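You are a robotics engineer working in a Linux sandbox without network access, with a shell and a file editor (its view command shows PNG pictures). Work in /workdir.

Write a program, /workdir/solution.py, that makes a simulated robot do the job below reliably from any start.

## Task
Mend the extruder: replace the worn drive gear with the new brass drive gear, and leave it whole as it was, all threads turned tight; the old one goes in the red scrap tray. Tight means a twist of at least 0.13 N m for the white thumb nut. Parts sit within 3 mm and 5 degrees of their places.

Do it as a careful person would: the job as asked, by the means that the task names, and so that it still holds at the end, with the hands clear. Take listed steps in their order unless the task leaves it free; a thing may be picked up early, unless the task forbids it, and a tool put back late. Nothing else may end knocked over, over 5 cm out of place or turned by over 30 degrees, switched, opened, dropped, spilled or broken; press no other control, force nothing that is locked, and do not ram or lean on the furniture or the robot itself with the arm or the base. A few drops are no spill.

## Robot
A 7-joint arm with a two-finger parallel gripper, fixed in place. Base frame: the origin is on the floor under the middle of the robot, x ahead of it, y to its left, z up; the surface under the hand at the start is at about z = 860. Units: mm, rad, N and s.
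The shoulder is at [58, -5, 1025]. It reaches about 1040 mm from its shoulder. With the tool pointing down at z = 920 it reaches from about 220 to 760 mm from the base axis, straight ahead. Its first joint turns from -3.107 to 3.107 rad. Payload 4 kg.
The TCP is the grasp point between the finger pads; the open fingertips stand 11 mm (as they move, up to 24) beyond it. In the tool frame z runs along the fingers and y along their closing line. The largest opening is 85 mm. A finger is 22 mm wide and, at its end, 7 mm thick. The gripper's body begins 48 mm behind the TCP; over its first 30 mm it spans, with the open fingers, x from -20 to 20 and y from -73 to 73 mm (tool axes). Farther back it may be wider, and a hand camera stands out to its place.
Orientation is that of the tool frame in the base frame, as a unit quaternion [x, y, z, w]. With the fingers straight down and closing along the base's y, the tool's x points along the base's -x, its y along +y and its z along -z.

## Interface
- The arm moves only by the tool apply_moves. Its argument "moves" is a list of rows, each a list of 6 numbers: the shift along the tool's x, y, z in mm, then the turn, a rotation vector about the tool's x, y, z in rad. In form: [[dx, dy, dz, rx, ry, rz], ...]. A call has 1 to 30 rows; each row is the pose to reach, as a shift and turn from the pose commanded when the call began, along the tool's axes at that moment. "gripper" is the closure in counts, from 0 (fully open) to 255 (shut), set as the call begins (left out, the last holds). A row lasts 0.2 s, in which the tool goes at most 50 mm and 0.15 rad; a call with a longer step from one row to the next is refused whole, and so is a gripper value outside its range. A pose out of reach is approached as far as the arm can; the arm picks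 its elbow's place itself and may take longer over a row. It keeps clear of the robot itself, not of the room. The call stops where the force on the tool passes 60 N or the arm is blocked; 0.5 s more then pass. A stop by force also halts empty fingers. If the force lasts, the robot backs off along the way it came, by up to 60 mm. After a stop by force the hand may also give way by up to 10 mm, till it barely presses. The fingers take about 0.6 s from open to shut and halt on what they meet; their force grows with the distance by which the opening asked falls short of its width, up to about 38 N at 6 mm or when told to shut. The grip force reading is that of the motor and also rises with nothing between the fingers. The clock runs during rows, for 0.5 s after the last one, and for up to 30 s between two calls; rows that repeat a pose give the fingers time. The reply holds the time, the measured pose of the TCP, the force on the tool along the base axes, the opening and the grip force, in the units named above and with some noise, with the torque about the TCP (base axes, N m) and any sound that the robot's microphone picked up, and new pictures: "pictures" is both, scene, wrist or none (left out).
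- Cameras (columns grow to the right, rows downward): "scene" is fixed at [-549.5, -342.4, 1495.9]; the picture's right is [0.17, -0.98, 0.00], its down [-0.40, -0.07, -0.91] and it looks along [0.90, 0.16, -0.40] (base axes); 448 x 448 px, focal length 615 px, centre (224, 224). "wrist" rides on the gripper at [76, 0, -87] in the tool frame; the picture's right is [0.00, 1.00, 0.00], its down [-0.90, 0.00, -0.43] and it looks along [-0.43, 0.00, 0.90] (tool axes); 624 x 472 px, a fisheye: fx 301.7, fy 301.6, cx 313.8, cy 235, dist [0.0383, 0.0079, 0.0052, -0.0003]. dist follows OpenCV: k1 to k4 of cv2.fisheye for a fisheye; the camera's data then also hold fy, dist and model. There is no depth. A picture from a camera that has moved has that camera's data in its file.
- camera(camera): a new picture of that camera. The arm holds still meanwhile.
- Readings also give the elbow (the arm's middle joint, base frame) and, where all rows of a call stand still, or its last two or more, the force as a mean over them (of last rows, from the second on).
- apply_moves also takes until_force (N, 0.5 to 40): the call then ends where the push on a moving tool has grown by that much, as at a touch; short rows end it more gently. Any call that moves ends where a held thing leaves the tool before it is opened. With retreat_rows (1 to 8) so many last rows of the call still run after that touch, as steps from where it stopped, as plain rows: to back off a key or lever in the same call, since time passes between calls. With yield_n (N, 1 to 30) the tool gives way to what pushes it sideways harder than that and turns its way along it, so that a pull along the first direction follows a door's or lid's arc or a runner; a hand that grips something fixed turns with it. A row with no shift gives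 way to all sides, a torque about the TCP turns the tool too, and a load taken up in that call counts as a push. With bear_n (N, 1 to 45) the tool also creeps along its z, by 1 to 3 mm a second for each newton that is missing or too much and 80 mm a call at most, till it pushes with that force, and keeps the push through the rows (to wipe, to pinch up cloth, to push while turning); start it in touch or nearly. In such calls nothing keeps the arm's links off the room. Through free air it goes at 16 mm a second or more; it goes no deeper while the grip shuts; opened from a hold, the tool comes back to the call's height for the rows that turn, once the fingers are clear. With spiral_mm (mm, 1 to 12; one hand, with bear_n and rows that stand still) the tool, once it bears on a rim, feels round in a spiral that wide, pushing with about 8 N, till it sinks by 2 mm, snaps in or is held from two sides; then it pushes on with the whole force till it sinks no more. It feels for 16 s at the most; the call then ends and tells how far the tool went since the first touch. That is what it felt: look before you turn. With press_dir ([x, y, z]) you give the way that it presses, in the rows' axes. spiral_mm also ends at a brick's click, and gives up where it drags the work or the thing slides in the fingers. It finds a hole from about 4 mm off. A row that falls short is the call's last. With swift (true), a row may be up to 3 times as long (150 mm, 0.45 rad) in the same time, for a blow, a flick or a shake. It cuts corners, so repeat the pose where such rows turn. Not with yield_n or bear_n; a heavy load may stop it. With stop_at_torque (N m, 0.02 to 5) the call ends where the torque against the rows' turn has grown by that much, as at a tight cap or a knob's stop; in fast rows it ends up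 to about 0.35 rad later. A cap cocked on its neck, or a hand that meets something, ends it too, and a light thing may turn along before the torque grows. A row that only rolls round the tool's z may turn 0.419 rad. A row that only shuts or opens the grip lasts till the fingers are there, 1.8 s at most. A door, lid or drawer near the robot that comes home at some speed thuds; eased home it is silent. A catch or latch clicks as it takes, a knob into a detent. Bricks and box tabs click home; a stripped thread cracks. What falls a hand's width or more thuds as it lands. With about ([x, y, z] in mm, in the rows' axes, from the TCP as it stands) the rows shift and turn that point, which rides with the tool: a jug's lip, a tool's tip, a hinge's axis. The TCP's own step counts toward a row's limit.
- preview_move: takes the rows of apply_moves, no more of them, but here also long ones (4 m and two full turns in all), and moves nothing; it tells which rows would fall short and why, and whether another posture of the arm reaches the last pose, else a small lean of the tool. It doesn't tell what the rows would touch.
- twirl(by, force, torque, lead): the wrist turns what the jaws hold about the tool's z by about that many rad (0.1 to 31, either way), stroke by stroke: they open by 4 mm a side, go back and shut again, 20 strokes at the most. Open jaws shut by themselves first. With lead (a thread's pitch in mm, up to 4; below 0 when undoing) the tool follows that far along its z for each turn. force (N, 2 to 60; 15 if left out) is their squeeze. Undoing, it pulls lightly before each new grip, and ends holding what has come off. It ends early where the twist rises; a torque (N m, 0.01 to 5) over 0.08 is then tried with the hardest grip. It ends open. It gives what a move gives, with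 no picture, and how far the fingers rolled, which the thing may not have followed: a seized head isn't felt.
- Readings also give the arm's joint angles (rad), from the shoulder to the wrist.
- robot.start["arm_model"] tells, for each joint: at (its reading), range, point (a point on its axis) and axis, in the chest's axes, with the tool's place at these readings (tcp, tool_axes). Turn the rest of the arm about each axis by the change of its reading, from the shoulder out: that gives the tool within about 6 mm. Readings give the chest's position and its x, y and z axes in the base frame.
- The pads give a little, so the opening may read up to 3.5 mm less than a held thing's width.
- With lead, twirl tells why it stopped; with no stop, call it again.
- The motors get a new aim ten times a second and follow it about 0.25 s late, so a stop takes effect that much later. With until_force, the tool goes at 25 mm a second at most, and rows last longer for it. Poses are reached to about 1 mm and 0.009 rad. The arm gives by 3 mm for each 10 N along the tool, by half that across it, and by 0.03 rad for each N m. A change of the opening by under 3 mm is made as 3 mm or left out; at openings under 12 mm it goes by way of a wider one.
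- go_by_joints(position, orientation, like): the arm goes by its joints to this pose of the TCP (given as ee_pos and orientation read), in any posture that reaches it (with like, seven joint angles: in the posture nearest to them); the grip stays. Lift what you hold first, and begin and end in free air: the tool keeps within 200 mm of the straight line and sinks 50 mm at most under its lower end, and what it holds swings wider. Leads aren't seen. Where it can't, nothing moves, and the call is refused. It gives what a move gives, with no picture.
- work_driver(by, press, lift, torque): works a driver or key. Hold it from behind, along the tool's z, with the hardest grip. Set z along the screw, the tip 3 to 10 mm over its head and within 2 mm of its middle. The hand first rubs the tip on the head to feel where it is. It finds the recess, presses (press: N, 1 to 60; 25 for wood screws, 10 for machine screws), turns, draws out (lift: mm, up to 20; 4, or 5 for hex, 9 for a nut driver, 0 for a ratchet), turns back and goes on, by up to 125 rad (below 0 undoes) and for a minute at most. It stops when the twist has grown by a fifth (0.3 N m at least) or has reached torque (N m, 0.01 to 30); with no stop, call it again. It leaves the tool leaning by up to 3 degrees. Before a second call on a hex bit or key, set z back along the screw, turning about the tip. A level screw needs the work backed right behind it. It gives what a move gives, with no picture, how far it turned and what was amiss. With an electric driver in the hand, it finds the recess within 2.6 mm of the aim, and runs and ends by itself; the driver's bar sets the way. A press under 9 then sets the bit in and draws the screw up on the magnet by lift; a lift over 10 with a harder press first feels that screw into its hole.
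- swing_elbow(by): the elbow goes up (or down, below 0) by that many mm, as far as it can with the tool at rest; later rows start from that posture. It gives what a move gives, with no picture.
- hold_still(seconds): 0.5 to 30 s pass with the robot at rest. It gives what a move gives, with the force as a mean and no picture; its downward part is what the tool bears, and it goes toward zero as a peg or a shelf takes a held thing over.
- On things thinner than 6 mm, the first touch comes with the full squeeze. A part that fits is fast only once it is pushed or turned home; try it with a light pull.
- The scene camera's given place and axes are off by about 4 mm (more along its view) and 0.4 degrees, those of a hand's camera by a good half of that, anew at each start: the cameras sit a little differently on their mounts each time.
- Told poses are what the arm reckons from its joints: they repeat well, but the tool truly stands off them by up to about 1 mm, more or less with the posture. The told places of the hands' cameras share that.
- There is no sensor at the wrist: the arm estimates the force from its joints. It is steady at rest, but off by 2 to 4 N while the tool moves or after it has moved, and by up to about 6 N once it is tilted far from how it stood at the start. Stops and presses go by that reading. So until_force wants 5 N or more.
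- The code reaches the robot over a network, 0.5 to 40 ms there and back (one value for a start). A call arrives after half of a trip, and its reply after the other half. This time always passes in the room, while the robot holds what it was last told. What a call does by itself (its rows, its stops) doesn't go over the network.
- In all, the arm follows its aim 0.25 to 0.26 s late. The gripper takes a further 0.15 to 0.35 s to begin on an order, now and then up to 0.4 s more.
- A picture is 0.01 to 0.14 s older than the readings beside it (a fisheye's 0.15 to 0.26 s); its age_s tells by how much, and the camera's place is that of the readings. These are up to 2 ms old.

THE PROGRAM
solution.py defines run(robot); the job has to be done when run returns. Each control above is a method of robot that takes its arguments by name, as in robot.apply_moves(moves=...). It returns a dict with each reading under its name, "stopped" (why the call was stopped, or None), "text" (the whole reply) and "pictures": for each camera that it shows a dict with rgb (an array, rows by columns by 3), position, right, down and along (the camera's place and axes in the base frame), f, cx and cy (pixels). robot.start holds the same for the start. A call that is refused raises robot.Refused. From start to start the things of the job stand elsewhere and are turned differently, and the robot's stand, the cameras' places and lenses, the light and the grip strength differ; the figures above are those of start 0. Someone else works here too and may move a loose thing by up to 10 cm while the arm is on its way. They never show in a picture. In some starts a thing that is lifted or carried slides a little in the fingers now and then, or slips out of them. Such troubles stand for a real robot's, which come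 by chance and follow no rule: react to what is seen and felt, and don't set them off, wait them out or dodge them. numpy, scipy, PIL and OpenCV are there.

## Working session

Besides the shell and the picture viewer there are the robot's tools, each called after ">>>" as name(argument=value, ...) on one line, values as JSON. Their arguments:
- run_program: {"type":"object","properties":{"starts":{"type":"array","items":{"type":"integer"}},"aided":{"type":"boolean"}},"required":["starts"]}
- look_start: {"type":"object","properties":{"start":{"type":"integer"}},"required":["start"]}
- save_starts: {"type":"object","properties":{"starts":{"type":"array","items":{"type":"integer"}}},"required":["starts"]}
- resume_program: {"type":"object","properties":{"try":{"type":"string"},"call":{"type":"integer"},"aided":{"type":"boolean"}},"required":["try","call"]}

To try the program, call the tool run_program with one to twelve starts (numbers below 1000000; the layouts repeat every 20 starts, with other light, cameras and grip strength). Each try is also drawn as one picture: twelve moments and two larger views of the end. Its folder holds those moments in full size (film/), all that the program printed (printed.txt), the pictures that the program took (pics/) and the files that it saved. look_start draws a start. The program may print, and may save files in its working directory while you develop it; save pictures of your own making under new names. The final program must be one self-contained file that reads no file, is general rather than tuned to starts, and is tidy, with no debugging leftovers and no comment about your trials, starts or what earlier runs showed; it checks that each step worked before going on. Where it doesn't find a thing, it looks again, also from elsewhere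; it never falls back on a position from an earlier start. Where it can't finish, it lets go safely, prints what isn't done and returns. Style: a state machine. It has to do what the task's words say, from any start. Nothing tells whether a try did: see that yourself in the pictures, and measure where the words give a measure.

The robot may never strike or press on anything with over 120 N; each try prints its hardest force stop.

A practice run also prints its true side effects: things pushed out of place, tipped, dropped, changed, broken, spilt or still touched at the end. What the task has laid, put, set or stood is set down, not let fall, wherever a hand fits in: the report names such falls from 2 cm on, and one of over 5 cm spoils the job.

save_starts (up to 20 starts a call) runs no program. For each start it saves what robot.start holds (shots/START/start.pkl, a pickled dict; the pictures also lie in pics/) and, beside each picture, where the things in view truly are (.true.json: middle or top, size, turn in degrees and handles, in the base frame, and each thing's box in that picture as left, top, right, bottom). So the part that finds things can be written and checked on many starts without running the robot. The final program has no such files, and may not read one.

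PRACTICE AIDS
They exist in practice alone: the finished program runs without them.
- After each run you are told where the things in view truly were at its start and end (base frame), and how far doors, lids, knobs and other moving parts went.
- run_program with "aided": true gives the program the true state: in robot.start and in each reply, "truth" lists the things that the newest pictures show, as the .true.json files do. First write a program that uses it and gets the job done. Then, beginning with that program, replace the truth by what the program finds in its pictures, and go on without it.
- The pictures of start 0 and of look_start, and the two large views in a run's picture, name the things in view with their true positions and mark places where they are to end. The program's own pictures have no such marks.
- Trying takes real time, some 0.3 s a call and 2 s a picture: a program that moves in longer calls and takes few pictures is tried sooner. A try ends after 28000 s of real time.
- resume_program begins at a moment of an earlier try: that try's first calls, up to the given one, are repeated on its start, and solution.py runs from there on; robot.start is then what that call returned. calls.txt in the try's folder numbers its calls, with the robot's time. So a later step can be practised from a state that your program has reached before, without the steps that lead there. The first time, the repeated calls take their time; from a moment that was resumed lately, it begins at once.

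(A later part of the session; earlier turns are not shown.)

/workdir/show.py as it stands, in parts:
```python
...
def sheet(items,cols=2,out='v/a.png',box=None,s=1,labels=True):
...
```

View /workdir/v/a.png

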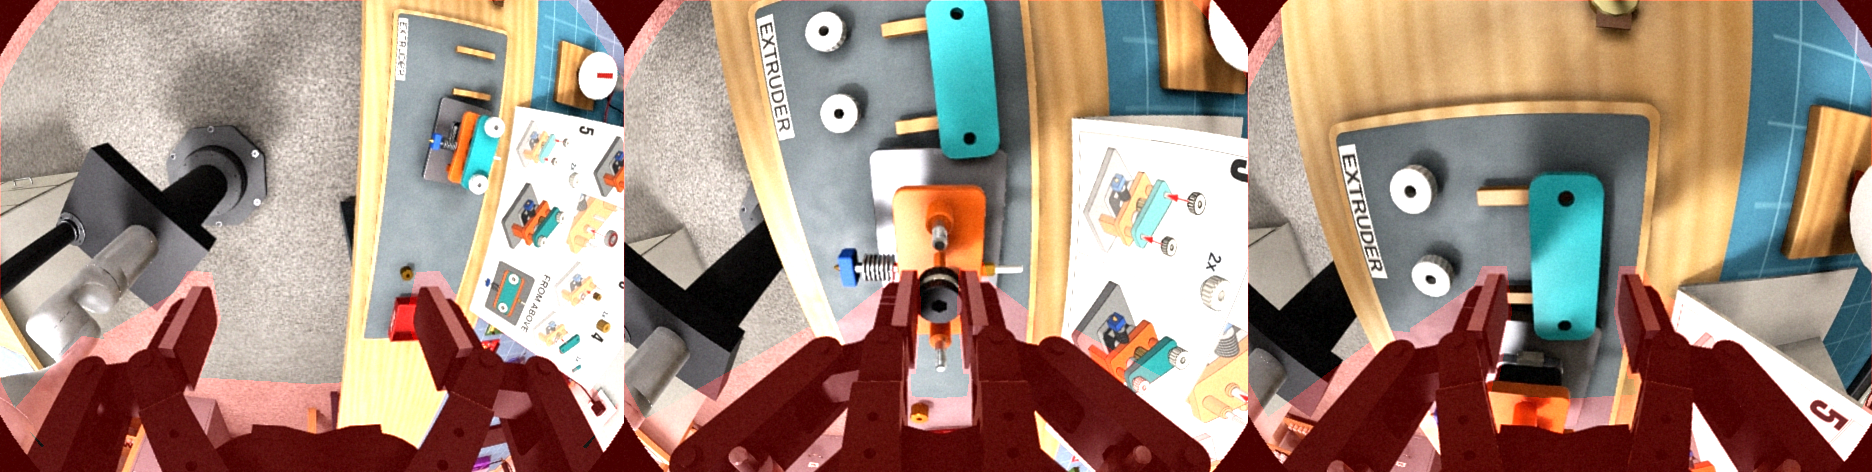

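```bash
cd /workdir && ls && ls src runs && cat src/a_head.py && cat src/b_vision.py
```

```text
base.py
dbg.py
lib.py
p1.py
p2.py
p3.py
p4.py
p5.py
pics
runs
shots
show.py
solution.py
src
start0
t1.py
t2.py
t3.py
t4.py
t5.py
tl.py
truth.py
v
vis.py
runs:
002_start0
003_start0
004_start0
005_start10
005_start15
005_start18
005_start2
005_start4
005_start7
006_start1
006_start10
006_start4

src:
a_head.py
b_vision.py
"""Mend the extruder: swap its worn drive gear for the brass one.

Lengths are in mm, angles in rad, forces in N. A pose is [x, y, z, yaw] in the base frame, z being
the height of the thing's top face.
"""
import cv2
import numpy as np
from scipy import ndimage
from scipy.optimize import least_squares
from scipy.spatial.transform import Rotation

# ---------------------------------------------------------------- geometry

UP = np.array([0.0, 0.0, 1.0])
FINGERS_DOWN = Rotation.from_quat([0, 1, 0, 0])


def heading(angle):
    angle = np.asarray(angle, float)
    return np.stack([np.cos(angle), np.sin(angle), np.zeros_like(angle)], -1)


def wrap(angle, period=2 * np.pi):
    return (angle + period / 2) % period - period / 2


def turned(points, yaw):
    c, s = np.cos(yaw), np.sin(yaw)
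    return np.asarray(points, float) @ np.array([[c, s, 0], [-s, c, 0], [0, 0, 1]])


def outward(pose, points):
    """Points of a thing's own frame in the base frame."""
    return pose[:3] + turned(points, pose[3])


def inward(pose, points):
    """Points of the base frame in a thing's own frame."""
    return turned(np.asarray(points, float) - pose[:3], -pose[3])


def apart(a, b):
    return float(np.hypot(a[0] - b[0], a[1] - b[1]))


def box_distance(points, half_x, half_y):
    """Level distance of points from a rectangle about the origin, below 0 inside it."""
    dx, dy = np.abs(points[..., 0]) - half_x, np.abs(points[..., 1]) - half_y
    return np.hypot(np.maximum(dx, 0), np.maximum(dy, 0)) + np.minimum(np.maximum(dx, dy), 0)


# ---------------------------------------------------------------- the outlines of the parts

# A tone is the way the colour changes from outside an edge to inside it.
ANY = np.zeros(3)
LIGHT = np.full(3, 1 / 3)
TEAL = np.array([-0.8, 0.45, 0.35])
ORANGE = np.array([0.8, -0.2, -0.6])
RED = np.array([0.8, -0.6, -0.2])
NEAR, FAR, ALL = 1, -1, 0


def ring(radius, x=0.0):
    count = 64 if radius > 6 else 32
    normals = heading(np.arange(count) * 2 * np.pi / count)
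    return radius * normals + [x, 0, 0], normals


def rounded(length, width, corner, step=2.0):
    points, normals = [], []
    half = np.array([length / 2 - corner, width / 2 - corner])
    for quarter in range(4):
        yaw = quarter * np.pi / 2
        a, b = half if quarter % 2 == 0 else half[::-1]
        along = np.linspace(-b, b, max(2, int(2 * b / step)))
        side = np.stack([np.full_like(along, a + corner), along, 0 * along], 1)
        arc = heading(np.linspace(0, np.pi / 2, int(1.6 * corner / step) + 2)[1:-1])
        points += [turned(side, yaw), turned(corner * arc + [a, b, 0], yaw)]
        normals += [np.tile(heading(yaw), (len(along), 1)), turned(arc, yaw)]
    return np.vstack(points), np.vstack(normals)


class Shape:
    """Level edges of a thing. Each loop: outline, height, the side that shows it, tone."""

    def __init__(self, *loops):
        counts = [len(loop[0][0]) for loop in loops]
        self.points = np.vstack([loop[0][0] + loop[1] * UP for loop in loops])
        self.normals = np.vstack([loop[0][1] for loop in loops])
        self.side = np.repeat([loop[2] for loop in loops], counts)
        self.tone = np.repeat([loop[3] for loop in loops], counts, axis=0)
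        self.loop = np.repeat(np.arange(len(loops)), counts)

    def shown(self, view, pose):
        points, normals = outward(pose, self.points), turned(self.normals, pose[3])
        sight = view.place - points
        facing = np.sum(sight * normals, 1) / np.linalg.norm(sight, axis=1)
        on_side = np.where(self.side == NEAR, facing > 0.05, (self.side == ALL) | (facing <= 0.05))
        return np.flatnonzero(on_side & view.shows(points))


STUD_X = 36.0
NUT_SHAPE = Shape((ring(11.25), 0, FAR, LIGHT), (ring(11.25), 0, NEAR, ANY),
                  (ring(11.25), -9, NEAR, LIGHT), (ring(3.0), 0, ALL, -LIGHT))
GEAR_SHAPE = Shape((ring(9.8), 0, ALL, ANY), (ring(3.0), 0, ALL, ANY))
COVER_SHAPE = Shape((rounded(94, 34, 9), 0, FAR, TEAL), (rounded(94, 34, 9), -8, NEAR, TEAL),
                    (ring(3.5, -STUD_X), 0, ALL, -TEAL), (ring(3.5, STUD_X), 0, ALL, -TEAL))
PLATE_SHAPE = Shape((rounded(94, 46, 6), 0, FAR, ORANGE), (rounded(94, 46, 6), -8, NEAR, ORANGE))
TRAY_SHAPE = Shape((rounded(90, 75, 2, 3), 0, FAR, RED), (rounded(90, 75, 2, 3), -24, NEAR, RED))
MAT_SHAPE = Shape((rounded(548, 168, 4, 6), 0, ALL, -ORANGE))


# ---------------------------------------------------------------- pictures

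class View:
    """A picture of the wrist camera, with the camera's mount error taken out."""

    def __init__(self, picture, mount, tcp, turn, opening):
        self.rgb = picture["rgb"].astype(np.float32)
        self.told_axes = np.array([picture[k] for k in ("right", "down", "along")], float)
        self.told_place = np.array(picture["position"], float)
        self.focal = np.array([picture["f"], picture["fy"]], float)
        self.centre = np.array([picture["cx"], picture["cy"]], float)
        self.dist = np.array(picture["dist"], float)
        self.tcp, self.turn = tcp, turn
        self.correct(mount)
        self.clear = self.past_the_hand(opening)

    def correct(self, mount):
        self.axes = Rotation.from_rotvec(mount[3:]).as_matrix() @ self.told_axes
        self.place = self.told_place + mount[:3] @ self.told_axes

    def project(self, points):
        q = (np.asarray(points, float) - self.place) @ self.axes.T
        off_axis = np.hypot(q[..., 0], q[..., 1]) + 1e-9
        angle = np.minimum(np.arctan2(off_axis, q[..., 2]), 1.6)
        bent = angle * np.polyval([*self.dist[::-1], 1.0], angle * angle)
        return q[..., :2] * (bent / off_axis)[..., None] * self.focal + self.centre

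    def past_the_hand(self, opening):
        """Which pixels show the room, not the hand or the lens's dark corners."""
        rows, cols = self.rgb.shape[:2]
        v, u = np.mgrid[:rows, :cols]
        clear = (np.hypot(u - self.centre[0], v - self.centre[1]) < 1.15 * self.focal[0]).astype(np.uint8)
        pad, tip = opening / 2 - 0.8, fingertip(opening) + 0.5
        # Each block runs between two sections: half its width in x, its span in y, its z.
        blocks = [((12, pad, pad + 9.5, tip), (12, pad, pad + 9.5, tip - 38)),
                  ((9, pad + 4, pad + 11, tip - 10), (14, pad + 2, pad + 24, tip - 42)),
                  ((20, pad + 1, pad + 14, tip - 48), (20, 7, 22, -75)),
                  ((14, pad + 8, pad + 32, tip - 44), (14, 35, 78, -65)),
                  ((20, 0, 28, -47), (38, 0, 45, -85))]
        for block in blocks:
            sections = np.linspace(*block, 5)
            for side in (-1, 1):
                corners = [(x, side * y, z) for half, y0, y1, z in sections
                           for x in (-half, half) for y in (y0, y1)]
                pixels = self.project(self.tcp + self.turn.apply(corners))
                cv2.fillConvexPoly(clear, cv2.convexHull(np.round(pixels).astype(np.int32)), 0)
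        return cv2.erode(clear, np.ones((3, 3), np.uint8), borderValue=0)

    def sample(self, pixels, image=None, mode=cv2.INTER_CUBIC):
        pixels = np.asarray(pixels, np.float32)
        grid = pixels.reshape(-1, pixels.shape[-2], 2)
        values = cv2.remap(self.rgb if image is None else image, grid, None, mode)
        return values.reshape(pixels.shape[:-1] + values.shape[2:])

    def shows(self, points):
        return self.sample(self.project(points), self.clear, cv2.INTER_NEAREST) > 0

    def colours(self, points):
        return self.sample(self.project(points))

    def edges(self, points, normals, tones, reach):
        """The strongest edge within reach pixels of each point: its pixel, normal and weight."""
        pixels = self.project(points)
        tangent = self.project(points + 0.1 * np.cross(UP, normals)) - pixels
        across = np.stack([tangent[:, 1], -tangent[:, 0]], 1)
        across /= np.linalg.norm(across, axis=1)[:, None]
        across *= np.sign(np.sum(across * (self.project(points + 0.1 * normals) - pixels), 1))[:, None]
        steps = np.arange(-reach - 1, reach + 1.01, 0.25)
        profile = self.sample(pixels[:, None] + steps[None, :, None] * across[:, None])
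        change = profile[:, :-8] - profile[:, 8:]
        strength = np.where(tones.any(1)[:, None], np.sum(change * tones[:, None], 2),
                            np.sqrt(np.mean(change ** 2, 2)))
        peak = np.argmax(strength[:, 1:-1], 1) + 1
        before, at, after = (strength[np.arange(len(peak)), peak + k] for k in (-1, 0, 1))
        between = np.clip(0.5 * (before - after) / np.minimum(before - 2 * at + after, -1e-6), -1, 1)
        found = pixels + (steps[4:-4][peak] + 0.25 * between)[:, None] * across
        return found, across, np.clip(at / 24, 0, 1) * ((at >= before) & (at >= after) & (at > 4))


class Match:
    """The edges of a picture that go with a shape at a pose."""

    def __init__(self, view, shape, pose, reach):
        self.view, self.shape = view, shape
        self.index = shape.shown(view, pose)
        self.points = shape.points[self.index]
        if len(self.index):
            self.found, self.across, self.weight = view.edges(
                outward(pose, self.points), turned(shape.normals[self.index], pose[3]),
                shape.tone[self.index], reach)
        else:
            self.found, self.across, self.weight = np.zeros((0, 2)), np.zeros((0, 2)), np.zeros(0)

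    def misfit(self, pose):
        return np.sum((self.view.project(outward(pose, self.points)) - self.found) * self.across, 1)

    def agrees(self, pose):
        return (self.weight > 0.25) & (np.abs(self.misfit(pose)) < 0.9)


def fit(views, shape, pose, turns=True, reaches=(8, 5, 3, 2, 1.5)):
    """Move a pose till the shape lies on the pictures' edges; also gives the share that agrees."""
    pose = np.array(pose, float)
    for reach in reaches:
        matches = [Match(view, shape, pose, reach) for view in views]
        if sum(len(m.index) for m in matches) < 20:
            return pose, 0.0

        def moved(x):
            return pose + [x[0], x[1], 0, x[2] / 40 if turns else 0]

        def misfit(x):
            return np.concatenate([m.weight * m.misfit(moved(x)) for m in matches] + [0.02 * x])

        pose = moved(least_squares(misfit, np.zeros(3), loss="cauchy", f_scale=0.25 * reach).x)
    return pose, float(np.mean(np.concatenate([m.agrees(pose) for m in matches])))


def fingertip(opening):
    """How far the fingertips stand beyond the TCP."""
    return float(np.sqrt(57.0 ** 2 - (opening / 2 - 5.5) ** 2) - 33.0)


def hexagon_yaw(view, pose):
    """Direction of a corner of a gear's dark hexagonal bore, and how clearly it shows."""
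    angles = np.arange(120) * np.pi / 60
    points = pose[:3] + np.linspace(2.6, 3.6, 6)[:, None, None] * heading(angles)
    light = view.colours(points).mean(axis=(0, 2))
    wave = np.mean(-light * np.exp(6j * angles))
    return float(np.angle(wave) / 6), float(abs(wave) / (light.mean() + 1e-6))
```

```bash
cd /workdir && cat base.py p5.py t5.py tl.py dbg.py show.py truth.py
```

```text
import pickle, time
LOG=open('log.txt','w')
np.set_printoptions(precision=2,suppress=True,linewidth=200)
def log(*a): print(*a,file=LOG,flush=True)
def tool_rot(yaw,tilt=0.0):
    return Rot.from_euler('z',yaw)*Rot.from_quat([0,1,0,0])*Rot.from_euler('y',tilt)
def wrap(a,p=2*np.pi): return (a+p/2)%p-p/2
def cnt(w): return int(round(np.interp(w,[0,18.1,27.9,45.1,65.1,85.3],[255,200,170,120,60,0])))
class Arm:
    def __init__(s,robot):
        s.r=robot; s.last=robot.start; s.sync(); s.mount=np.zeros(6); s.truth=robot.start.get('truth'); s.n=0
    def sync(s):
        s.p=np.array(s.last['ee_pos'],float); s.R=Rot.from_quat(s.last['orientation'])
        s.e=(s.R*Rot.from_quat([0,1,0,0]).inv()).as_euler('ZYX'); s.yaw=s.e[0]
    def note(s,r,tag=''):
        s.last=r; s.sync(); s.n+=1
        L=[l for l in r['text'].split('\n') if not l.startswith(('chest','elbow','orientation','joint','t:','ee_pos','force','mean f','ft_t','grip_'))]
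        log('#%d'%s.n,tag,'| t',r['t'],'p',r['ee_pos'],'ypr',np.degrees(s.e).round(1),'F',r.get('mean force',r['force']),'Tz',r['ft_torque'][2],'w',r['grip_width'],r['grip_force'],'q3,7',r['joint angles'][2],r['joint angles'][6],' ; '.join(L))
        return r
    def rows(s,rows,tag='rows',**kw):
        return s.note(s.r.apply_moves(moves=[[float(x) for x in r] for r in rows],**kw),tag)
    def go(s,p,yaw=None,step=45,rstep=0.14,hold=0,**kw):
        R=tool_rot(s.yaw if yaw is None else yaw)
        p=np.array(p,float)
        d=s.R.inv().apply(p-s.p); w=(s.R.inv()*R).as_rotvec()
        n=max(1,int(np.ceil(max(np.linalg.norm(d)/step,np.linalg.norm(w)/rstep))))
        rows=[np.r_[d,w]*(i+1)/n for i in range(n)]
        return s.rows(rows+[rows[-1]]*hold,'go %s'%p.round(1),**kw)
    def exact(s,p,yaw=None,tol=0.2,**kw):
        yaw=s.yaw if yaw is None else yaw
        for k in range(4):
            s.go(p,yaw,hold=1,**kw); kw={}
            if np.linalg.norm(s.p-p)<tol: break
    def up(s,dz,step=20,hold=0,**kw):
        n=int(np.ceil(abs(dz)/step)); d=s.R.inv().apply([0,0,dz])
        rows=[np.r_[d,0,0,0]*(i+1)/n for i in range(n)]
        return s.rows(rows+[rows[-1]]*hold,'up %.1f'%dz,**kw)
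    def roll(s,ang,pre=0,hold=0,step=0.41,**kw):
        n=int(np.ceil(abs(ang)/step))
        rows=[[0]*6]*pre+[[0,0,0,0,0,ang*(i+1)/n] for i in range(n)]
        return s.rows(rows+[rows[-1]]*hold,'roll %.2f'%ang,**kw)
    def grip(s,w,n=1): return s.rows([[0]*6]*n,'grip %.0f'%w,gripper=cnt(w))
    def pic(s,name,wait=0.5,cam='wrist'):
        if wait: s.note(s.r.hold_still(seconds=wait),'hold')
        r=s.r.camera(camera=cam); s.n+=1
        d=dict(r['pictures'][cam]); d.update(ee_pos=s.p,orientation=s.R.as_quat(),truth=r.get('truth'),grip_width=s.last['grip_width'],mount=s.mount)
        s.truth=r.get('truth')
        pickle.dump(d,open(name+'.pkl','wb'))
        return View(d,s.mount) if cam=='wrist' else None
    def tr(s,*names):
        for t in s.truth or []:
            if any(n in t['name'] for n in names): log('   T',t['name'],t.get('centre'),t.get('yaw'),t.get('tilt'),t.get('foot_top_z'))
    def thing(s,name): return [x for x in s.truth if x['name']==name]
NUT=[(11.25,0,'far',1),(11.25,0,'near',0),(11.25,9,'near',1),(3.0,0,'all',-1)]
def calib(a,C,yaw):
    u=heading(yaw)
    a.go([C[0],C[1],1060],yaw); V=[a.pic('k0')]
    a.go([C[0],C[1],995]); V.append(a.pic('k1'))
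    for k,r in enumerate((-1.3,2.9,1.5)):
        a.roll(r); V.append(a.pic('k%d'%(k+2)))
    pts=np.array([(C+36*u)[:2],(C-36*u)[:2]])
    for it in range(2):
        obs=[{j:v.project(fit_round(v,[*pts[j],962],NUT,reaches=(9,6,4,2,1.5) if it==0 else (3,2,1.5))[0]) for j in range(2)} for v in V]
        a.mount,pts,f=calibrate(V,obs,pts,962)
    log('mount',a.mount[:3],np.degrees(a.mount[3:]),pts,np.linalg.norm(pts[0]-pts[1]),f)
    return pts
def unscrew(a,N,tag):
    mid=np.arctan2(N[1],N[0]-58)-np.pi
    a.go([*N,995],gripper=cnt(33))
    a.roll(wrap(a.yaw-mid)+2.6)
    a.exact([*N,980])
    v=a.pic(tag+'0'); c,g=fit_round(v,[*N,962],NUT); log('nut',c,g); N=c[:2]
    a.exact([*N,975])
    for k in range(12):
        a.grip(0)
        a.roll(-5.2)
        if k>=6:
            z=a.p[2]; a.up(3,hold=2)
            if a.p[2]-z>2.2 and k>=7: break
            a.up(-3)
        a.grip(31)
        if k%2==0:
            v=a.pic(tag+'s%d'%k); c,g=fit_round(v,[*N,962+0.83*(k+1)],NUT); log('nut',c,g); a.tr('body','nut')
        a.roll(5.2)
        a.go([*N,975+0.83*(k+1)])
    a.up(14,step=7); a.pic(tag+'h'); a.tr('body','nut')
def put(a,P,z,yaw,w,tag):
    a.go([*a.p[:2],1010])
    mid=np.arctan2(P[1],P[0]-58)-np.pi
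    a.roll(wrap(a.yaw-mid)-wrap(yaw-mid))
    a.go([*P[:2],1010],yaw)
    a.go([*P[:2],z+6]); a.pic(tag+'p')
    a.up(-12,step=1.5,until_force=6)
    a.grip(w); a.up(25); a.pic(tag+'q'); a.tr('nut','cover','gear'); a.go([*P[:2],1010])
def run(robot):
    a=Arm(robot)
    c=a.thing('extruder cover')[0]; g=a.thing('brass drive gear')[0]
    C=np.array(c['centre']); G=np.array(g['centre']); yaw=np.radians(c['yaw']); by=np.radians(g['yaw'])
    B=G-115*heading(by)+30*heading(by+np.pi/2)
    board=lambda x,y:B+x*heading(by)+y*heading(by+np.pi/2)
    a.go([a.p[0],a.p[1],1200])
    a.note(robot.go_by_joints(position=[480,-130,1200],orientation=list(tool_rot(np.radians(-135)).as_quat()),like=[-0.4,0.2,0,1.3,0,1.6,1.2]),'j')
    a.pic('ov')
    pts=calib(a,C,yaw)
    for j in range(2):
        unscrew(a,pts[j],'n%d'%j)
        put(a,board(-190-50*j,-35),895,by,40,'n%d'%j)
    C=pts.mean(0); yaw=np.arctan2(*(pts[0]-pts[1])[::-1])
    a.go([*C,1010],yaw,gripper=cnt(48)); a.pic('c0')
    a.exact([*C,980]); a.pic('c1'); a.exact([*C,961]); a.grip(0); a.pic('c2'); a.up(30,step=5); a.pic('c3'); a.tr('cover','body','gear','idler')
    put(a,board(-205,40),897,by,50,'c')
    W=C-10*heading(yaw)[:2]
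    a.go([*W,1010],yaw,gripper=cnt(32)); a.pic('w0')
    a.exact([*W,975]); a.pic('w1'); a.exact([*W,951]); a.pic('w2'); a.grip(0); a.up(25,step=3,until_force=25); a.pic('w3'); a.tr('cover','body','gear','idler')
    put(a,board(215,0),900,by,34,'w')
    a.go([*W,1010],yaw); a.pic('s0'); a.go([*W,975]); a.pic('s1')
    a.go([*(W+50*heading(yaw)[:2]),985]); a.pic('s2'); a.pic('scene',cam='scene')
from tl import *
from truth import load
sp=[np.linalg.norm(np.subtract(*list(load(i)['nuts']))) for i in range(20)]; print('span',np.mean(sp))
ims=[]
for n,d in (('ov','runs/006_start4/'),('w3','runs/006_start4/'),('cq','runs/006_start4/')):
    v=L(n,d); ims.append(np.clip(v.rgb*1.5+(1-v.clear[...,None])*[70,0,0],0,255))
grid(ims,3)
def mk(r,rb,h,l,w,c,hc):
    return (Shape((ring(r), 0, FAR, LIGHT), (ring(r), 0, NEAR, ANY),(ring(r), -h, NEAR, LIGHT), (ring(rb), 0, ALL, -LIGHT)),
     Shape((rounded(l, w, c), 0, FAR, TEAL), (rounded(l, w, c), -hc, NEAR, TEAL)))
for s in (1,4,10):
    V=[L('k%d'%k,'runs/006_start%d/'%s) for k in range(5)]
    m0=pickle.load(open('runs/006_start%d/k0.pkl'%s,'rb'))['mount']
    P=T(V[1],'extruder cover')[0]
    x=np.r_[np.zeros(6),P[0],P[1],P[3],0,0,0,np.zeros(8)]
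    NS,CS=mk(11.25,3,9,94,34,9,8)
    def poses(x):
        b=np.array([x[6],x[7],962,x[8]])
        return [np.r_[outward(b,[sg*36,0,0]),0] for sg in (1,-1)]+[b+[x[9],x[10],-13+x[19],x[11]]]
    for reach in (9,5,3,2,2):
        for v in V: v.correct(x[:6])
        M=[(k,Match(v,sh,p,reach)) for v in V for k,(sh,p) in enumerate(zip((NS,NS,CS),poses(x)))]
        def res(x):
            for v in V: v.correct(x[:6])
            ps=poses(x); o=[x[:3]/2.5,x[3:6]/.005,x[9:11],x[11:12]*50,x[12:]*.1]
            for k,m in M:
                N=m.shape.normals[m.index]; l=m.shape.loop[m.index]
                if k<2: d=N*np.where(l==3,x[13],x[12])[:,None]+np.outer((l==2)*x[14],UP)
                else: d=N*np.array([x[15],x[16],0])+N*(x[17]*np.abs(2*N[:,0]*N[:,1]))[:,None]+np.outer((l==1)*x[18],UP)
                o.append(m.weight*np.sum((m.view.project(outward(ps[k],m.points+d))-m.found)*m.across,1))
            return np.concatenate(o)
        r=least_squares(res,x,loss='cauchy',f_scale=.25*reach,x_scale=np.r_[1,1,1,[.005]*3,1,1,.02,1,1,.02,np.ones(8)]); x=r.x
    print(s,'mount',x[:3],np.degrees(x[3:6]),'pose',x[6:8]-P[:2],np.degrees(x[8]-P[3]).round(2),'cover off',x[9:11],np.degrees(x[11]).round(2),'\n   r,rb,zlow | l,w,corner,zlow,z',x[12:],np.median(np.abs(r.fun)).round(2))
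from lib import *
from dbg import *
import pickle
np.set_printoptions(precision=2,suppress=True,linewidth=200)
def L(n,d='runs/006_start4/',mount=None):
    x=pickle.load(open(d+n+'.pkl','rb')); 
    v=View(x,x.get('mount',np.zeros(6)) if mount is None else mount,np.array(x['ee_pos']),Rotation.from_quat(x['orientation']),x['grip_width'] or 85.); v.truth=x['truth']; return v
def T(v,name):
    return [np.array([*t['centre'][:2],t['foot_top_z'][1],np.radians(t['yaw'])]) for t in v.truth if t['name']==name]
def rep(tag,vs,shape,pose,**kw):
    p,q=fit(vs,shape,pose,**kw)
    ms=[Match(v,shape,p,2) for v in vs]
    f=np.concatenate([-m.misfit(p) for m in ms]); w=np.concatenate([m.weight for m in ms]); l=np.concatenate([shape.loop[m.index] for m in ms])
    print(tag,p[:3],round(np.degrees(p[3]),2),'q %.2f'%q,'n',len(f),'out px',np.array([np.median(f[(l==k)&(w>.3)]) if ((l==k)&(w>.3)).any() else np.nan for k in range(shape.loop.max()+1)]))
    return p
def over(v,shape,p,half=100,s=2):
    m=Match(v,shape,p,2)
    import copy
    u=copy.copy(v); u.rgb=v.rgb*(0.6+0.4*v.clear[...,None])+40*(1-v.clear[...,None])
    return zoom(u,p[:3],half,s,[(v.project(outward(p,m.points)),(0,0,255)),(m.found[m.weight>.25],(255,255,0))])
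import numpy as np,cv2
from PIL import Image
def zoom(v,c,half=36,s=5,pts=(),gain=1):
    u=np.round(v.project(c)).astype(int)
    im=cv2.copyMakeBorder(np.clip(v.rgb*gain,0,255).astype(np.uint8),200,200,200,200,0)[u[1]-half+200:u[1]+half+200,u[0]-half+200:u[0]+half+200]
    im=cv2.resize(im,None,fx=s,fy=s,interpolation=cv2.INTER_CUBIC)
    for P,col in pts:
        for p in np.reshape(P,(-1,2)):
            q=((p-(u-half)+0.5)*s-0.5)
            cv2.circle(im,tuple(int(round(x)) for x in q),1,col,-1)
    return im
def grid(ims,cols,out='v/a.png'):
    ims=list(ims); ims+= [ims[0]*0]*(-len(ims)%cols)
    Image.fromarray(np.vstack([np.hstack(ims[i:i+cols]) for i in range(0,len(ims),cols)]).astype(np.uint8)).save(out)
import pickle,sys,numpy as np
from PIL import Image, ImageDraw
def ld(p):
    if p.endswith('.pkl'): return pickle.load(open(p,'rb'))['rgb']
    return np.array(Image.open(p).convert('RGB'))
def sheet(items,cols=2,out='v/a.png',box=None,s=1,labels=True):
    ims=[]
    for it in items:
        b=box
        if isinstance(it,tuple): it,b=it
        im=Image.fromarray(ld(it) if isinstance(it,str) else it)
        if b: im=im.crop(b)
        im=im.resize((int(im.width*s),int(im.height*s)),Image.BICUBIC)
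        if labels and isinstance(it,str): ImageDraw.Draw(im).text((3,3),it[-34:],fill=(255,255,0))
        ims.append(im)
    w=max(i.width for i in ims);h=max(i.height for i in ims)
    rows=-(-len(ims)//cols)
    S=Image.new('RGB',(w*cols,h*rows))
    for k,i in enumerate(ims): S.paste(i,(k%cols*w,k//cols*h))
    S.save(out)
import json,glob,numpy as np
def load(i):
    T={}
    for c in ['scene','wrist']:
        for t in json.load(open(f'shots/{i}/pics/000_{c}.true.json'))['things']:
            p=t.get('centre',t.get('top'))
            if p is None: continue
            n=t['name']
            if n=='white thumb nut':
                T.setdefault('nuts',set()).add(tuple(p))
            else: T[n]=t
    return T
```

```bash
cd /workdir && cat runs/006_start4/calls.txt | tail -30; tail -40 runs/006_start4/log.txt | cut -c1-330; python3 -c "
from show import *
sheet(['runs/006_start4/ov.pkl','runs/006_start4/s0.pkl','runs/006_start4/s1.pkl','runs/006_start4/s2.pkl'],2)"
```

```text
213 338.6 s apply_moves
214 339.6 s hold_still
215 339.6 s camera
216 340.7 s apply_moves
217 343.1 s apply_moves
218 344.1 s hold_still
219 344.1 s camera
220 344.8 s apply_moves
221 345.5 s apply_moves
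222 347.6 s apply_moves
223 348.7 s apply_moves
224 349.7 s hold_still
225 349.7 s camera
226 351.7 s apply_moves
227 352.6 s apply_moves
228 353.5 s apply_moves
229 354.5 s hold_still
230 354.5 s camera
231 355.4 s apply_moves
232 358.3 s apply_moves
233 359.3 s hold_still
234 359.3 s camera
235 360.8 s apply_moves
236 361.8 s hold_still
237 361.8 s camera
238 362.8 s apply_moves
239 363.8 s hold_still
240 363.8 s camera
241 364.8 s hold_still
242 364.8 s camera
#204 go [ 652.4 -252.1  975. ] | t 331.2 p [652.0, -251.5, 974.7] ypr [-143.5   -0.1   -0. ] F [-0.7, 1.9, -0.2] Tz -0.15 w 32.8 0.1 q3,7 0.323 1.143 
#205 go [ 652.4 -252.1  975. ] | t 332.1 p [652.6, -252.9, 975.0] ypr [-143.5   -0.1   -0. ] F [0.7, 1.1, 0.6] Tz -0.01 w 32.8 0.0 q3,7 0.323 1.143 
#206 go [ 652.4 -252.1  975. ] | t 333.0 p [652.7, -251.9, 975.1] ypr [-143.5    0.7    0.2] F [1.6, 0.8, -1.2] Tz -0.06 w 32.8 0.0 q3,7 0.319 1.148 
#207 go [ 652.4 -252.1  975. ] | t 333.9 p [652.2, -252.7, 975.6] ypr [-143.5   -0.1   -0. ] F [-1.1, 0.1, -1.0] Tz -0.07 w 32.8 0.1 q3,7 0.323 1.143 
#208 hold | t 334.9 p [652.3, -252.7, 975.5] ypr [-143.5   -0.1   -0. ] F [-1.07, 0.14, -1.02] Tz -0.07 w 32.8 0.0 q3,7 0.321 1.143 
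#210 go [ 652.4 -252.1  951. ] | t 335.9 p [652.2, -252.0, 950.9] ypr [-143.5   -0.1   -0. ] F [1.5, -0.3, -0.4] Tz -0.09 w 32.8 0.1 q3,7 0.318 1.15 
#211 go [ 652.4 -252.1  951. ] | t 336.8 p [652.1, -251.9, 951.0] ypr [-143.5   -0.1   -0. ] F [1.5, -0.2, -0.4] Tz -0.1 w 32.8 0.2 q3,7 0.318 1.15 
#212 go [ 652.4 -252.1  951. ] | t 337.7 p [652.9, -252.2, 950.6] ypr [-143.5   -0.1   -0. ] F [-0.9, -0.6, -0.7] Tz -0.07 w 32.8 0.2 q3,7 0.318 1.15 
#213 go [ 652.4 -252.1  951. ] | t 338.6 p [652.9, -252.2, 950.8] ypr [-143.5   -0.1   -0. ] F [-1.0, -0.8, -0.6] Tz -0.08 w 32.8 0.1 q3,7 0.318 1.15 
#214 hold | t 339.6 p [652.9, -252.2, 950.8] ypr [-143.5   -0.1   -0. ] F [-0.92, -0.69, -0.63] Tz -0.08 w 32.8 0.0 q3,7 0.318 1.15 
#216 grip 0 | t 340.7 p [652.9, -252.1, 950.7] ypr [-143.5   -0.1   -0. ] F [-0.91, -0.68, -0.63] Tz -0.07 w 19.6 43.7 q3,7 0.318 1.15 
#217 up 25.0 | t 343.1 p [652.6, -252.0, 976.3] ypr [-143.5   -0.1   -0. ] F [1.7, 0.8, -0.1] Tz -0.08 w 19.6 43.1 q3,7 0.314 1.14 
#218 hold | t 344.1 p [652.7, -252.0, 975.8] ypr [-143.5   -0.1   -0. ] F [1.71, 0.7, -0.12] Tz -0.08 w 19.6 43.6 q3,7 0.314 1.14 
   T extruder body [640.0, -253.0, 914.0] -143.0 0 [869.0, 960.0]
   T brass drive gear [456.0, -372.0, 877.0] -136.0 0 [869.0, 885.0]
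   T idler bearing [635.0, -266.0, 931.0] -143.0 0 [927.0, 934.0]
   T extruder cover [735.0, -208.0, 883.0] -137.0 3 [877.0, 889.0]
   T worn drive gear [652.0, -253.0, 956.0] -143.0 0 [948.0, 964.0]
#220 go [ 652.7 -252.  1010. ] | t 344.8 p [651.5, -252.9, 1009.9] ypr [-143.6    0.4   -0. ] F [0.7, -0.4, -0.7] Tz -0.07 w 19.6 43.5 q3,7 0.309 1.129 
#221 roll -0.12 | t 345.5 p [651.9, -252.4, 1010.7] ypr [-137.     0.5   -0. ] F [1.1, 2.0, -0.8] Tz -0.11 w 19.6 43.8 q3,7 0.288 1.237 
#222 go [ 402.3 -463.1 1010. ] | t 347.6 p [402.6, -463.0, 1010.9] ypr [-136.8    0.     0.3] F [1.5, -0.2, -0.9] Tz -0.15 w 19.6 44.3 q3,7 0.326 1.817 
#223 go [ 402.3 -463.1  906. ] | t 348.7 p [402.0, -463.9, 905.5] ypr [-136.9   -0.1    0.1] F [1.6, -1.1, 0.4] Tz -0.09 w 19.6 43.7 q3,7 0.332 1.854 
#224 hold | t 349.7 p [402.0, -463.7, 905.7] ypr [-136.9   -0.3    0. ] F [1.79, -1.2, -0.06] Tz -0.07 w 19.6 44.0 q3,7 0.332 1.852 
#226 up -12.0 | t 351.7 p [402.5, -464.0, 900.7] ypr [-136.9   -0.1   -0. ] F [0.2, 1.3, -0.1] Tz -0.22 w 19.6 43.7 q3,7 0.328 1.854 stopped in row 7: the force on the tool changed by as much as was asked; the commanded pose now lies on the row's line, as far along as the tool got
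#227 grip 34 | t 352.6 p [402.5, -464.0, 900.7] ypr [-136.9   -0.1   -0. ] F [0.22, 1.12, -0.43] Tz -0.22 w 34.4 0.0 q3,7 0.328 1.854 
#228 up 25.0 | t 353.5 p [402.2, -463.7, 926.1] ypr [-136.9   -0.2    0.2] F [1.5, 0.0, -1.5] Tz -0.15 w 34.4 0.0 q3,7 0.33 1.843 
#229 hold | t 354.5 p [402.2, -463.7, 926.1] ypr [-136.9   -0.1   -0. ] F [1.45, 0.09, -1.49] Tz -0.13 w 34.4 0.1 q3,7 0.33 1.843 
   T brass drive gear [456.0, -372.0, 877.0] -136.0 0 [869.0, 885.0]
   T extruder cover [735.0, -208.0, 883.0] -137.0 3 [877.0, 889.0]
   T white thumb nut [712.0, -125.0, 875.0] -6.0 0 [869.0, 882.0]
   T white thumb nut [675.0, -161.0, 875.0] 18.0 0 [869.0, 882.0]
   T worn drive gear [402.0, -465.0, 881.0] -136.0 0 [873.0, 889.0]
#231 go [ 402.3 -463.1 1010. ] | t 355.4 p [402.5, -462.8, 1010.0] ypr [-136.9   -0.2    0.2] F [1.1, -0.1, -1.3] Tz -0.13 w 34.4 0.0 q3,7 0.33 1.813 
#232 go [ 652.4 -252.1 1010. ] | t 358.3 p [651.8, -253.3, 1010.8] ypr [-143.6    0.1   -0.2] F [0.5, 0.1, -0.4] Tz -0.14 w 34.4 0.0 q3,7 0.325 1.127 
#233 hold | t 359.3 p [651.8, -253.2, 1010.6] ypr [-143.6    0.1   -0.2] F [0.55, 0.06, -0.52] Tz -0.14 w 34.4 0.1 q3,7 0.325 1.127 
#235 go [ 652.4 -252.1  975. ] | t 360.8 p [653.0, -251.3, 974.3] ypr [-143.6    0.1   -0.2] F [0.6, 1.0, 0.3] Tz -0.15 w 34.4 0.1 q3,7 0.319 1.14 
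#236 hold | t 361.8 p [653.0, -251.4, 974.5] ypr [-143.6    0.1   -0.2] F [0.56, 1.02, 0.36] Tz -0.15 w 34.4 0.0 q3,7 0.319 1.14 
#238 go [ 612.2 -281.8  985. ] | t 362.8 p [612.2, -281.9, 984.7] ypr [-143.5    0.3    0.2] F [0.8, 0.1, 0.7] Tz -0.08 w 34.4 0.1 q3,7 0.318 1.227 
#239 hold | t 363.8 p [612.7, -281.7, 984.8] ypr [-143.5    0.1    0.1] F [1.04, 0.04, 1.0] Tz -0.12 w 34.4 0.0 q3,7 0.318 1.225 
#241 hold | t 364.8 p [612.7, -281.7, 984.9] ypr [-143.5    0.1    0.1] F [1.01, 0.01, 1.01] Tz -0.12 w 34.4 0.0 q3,7 0.318 1.225 
```

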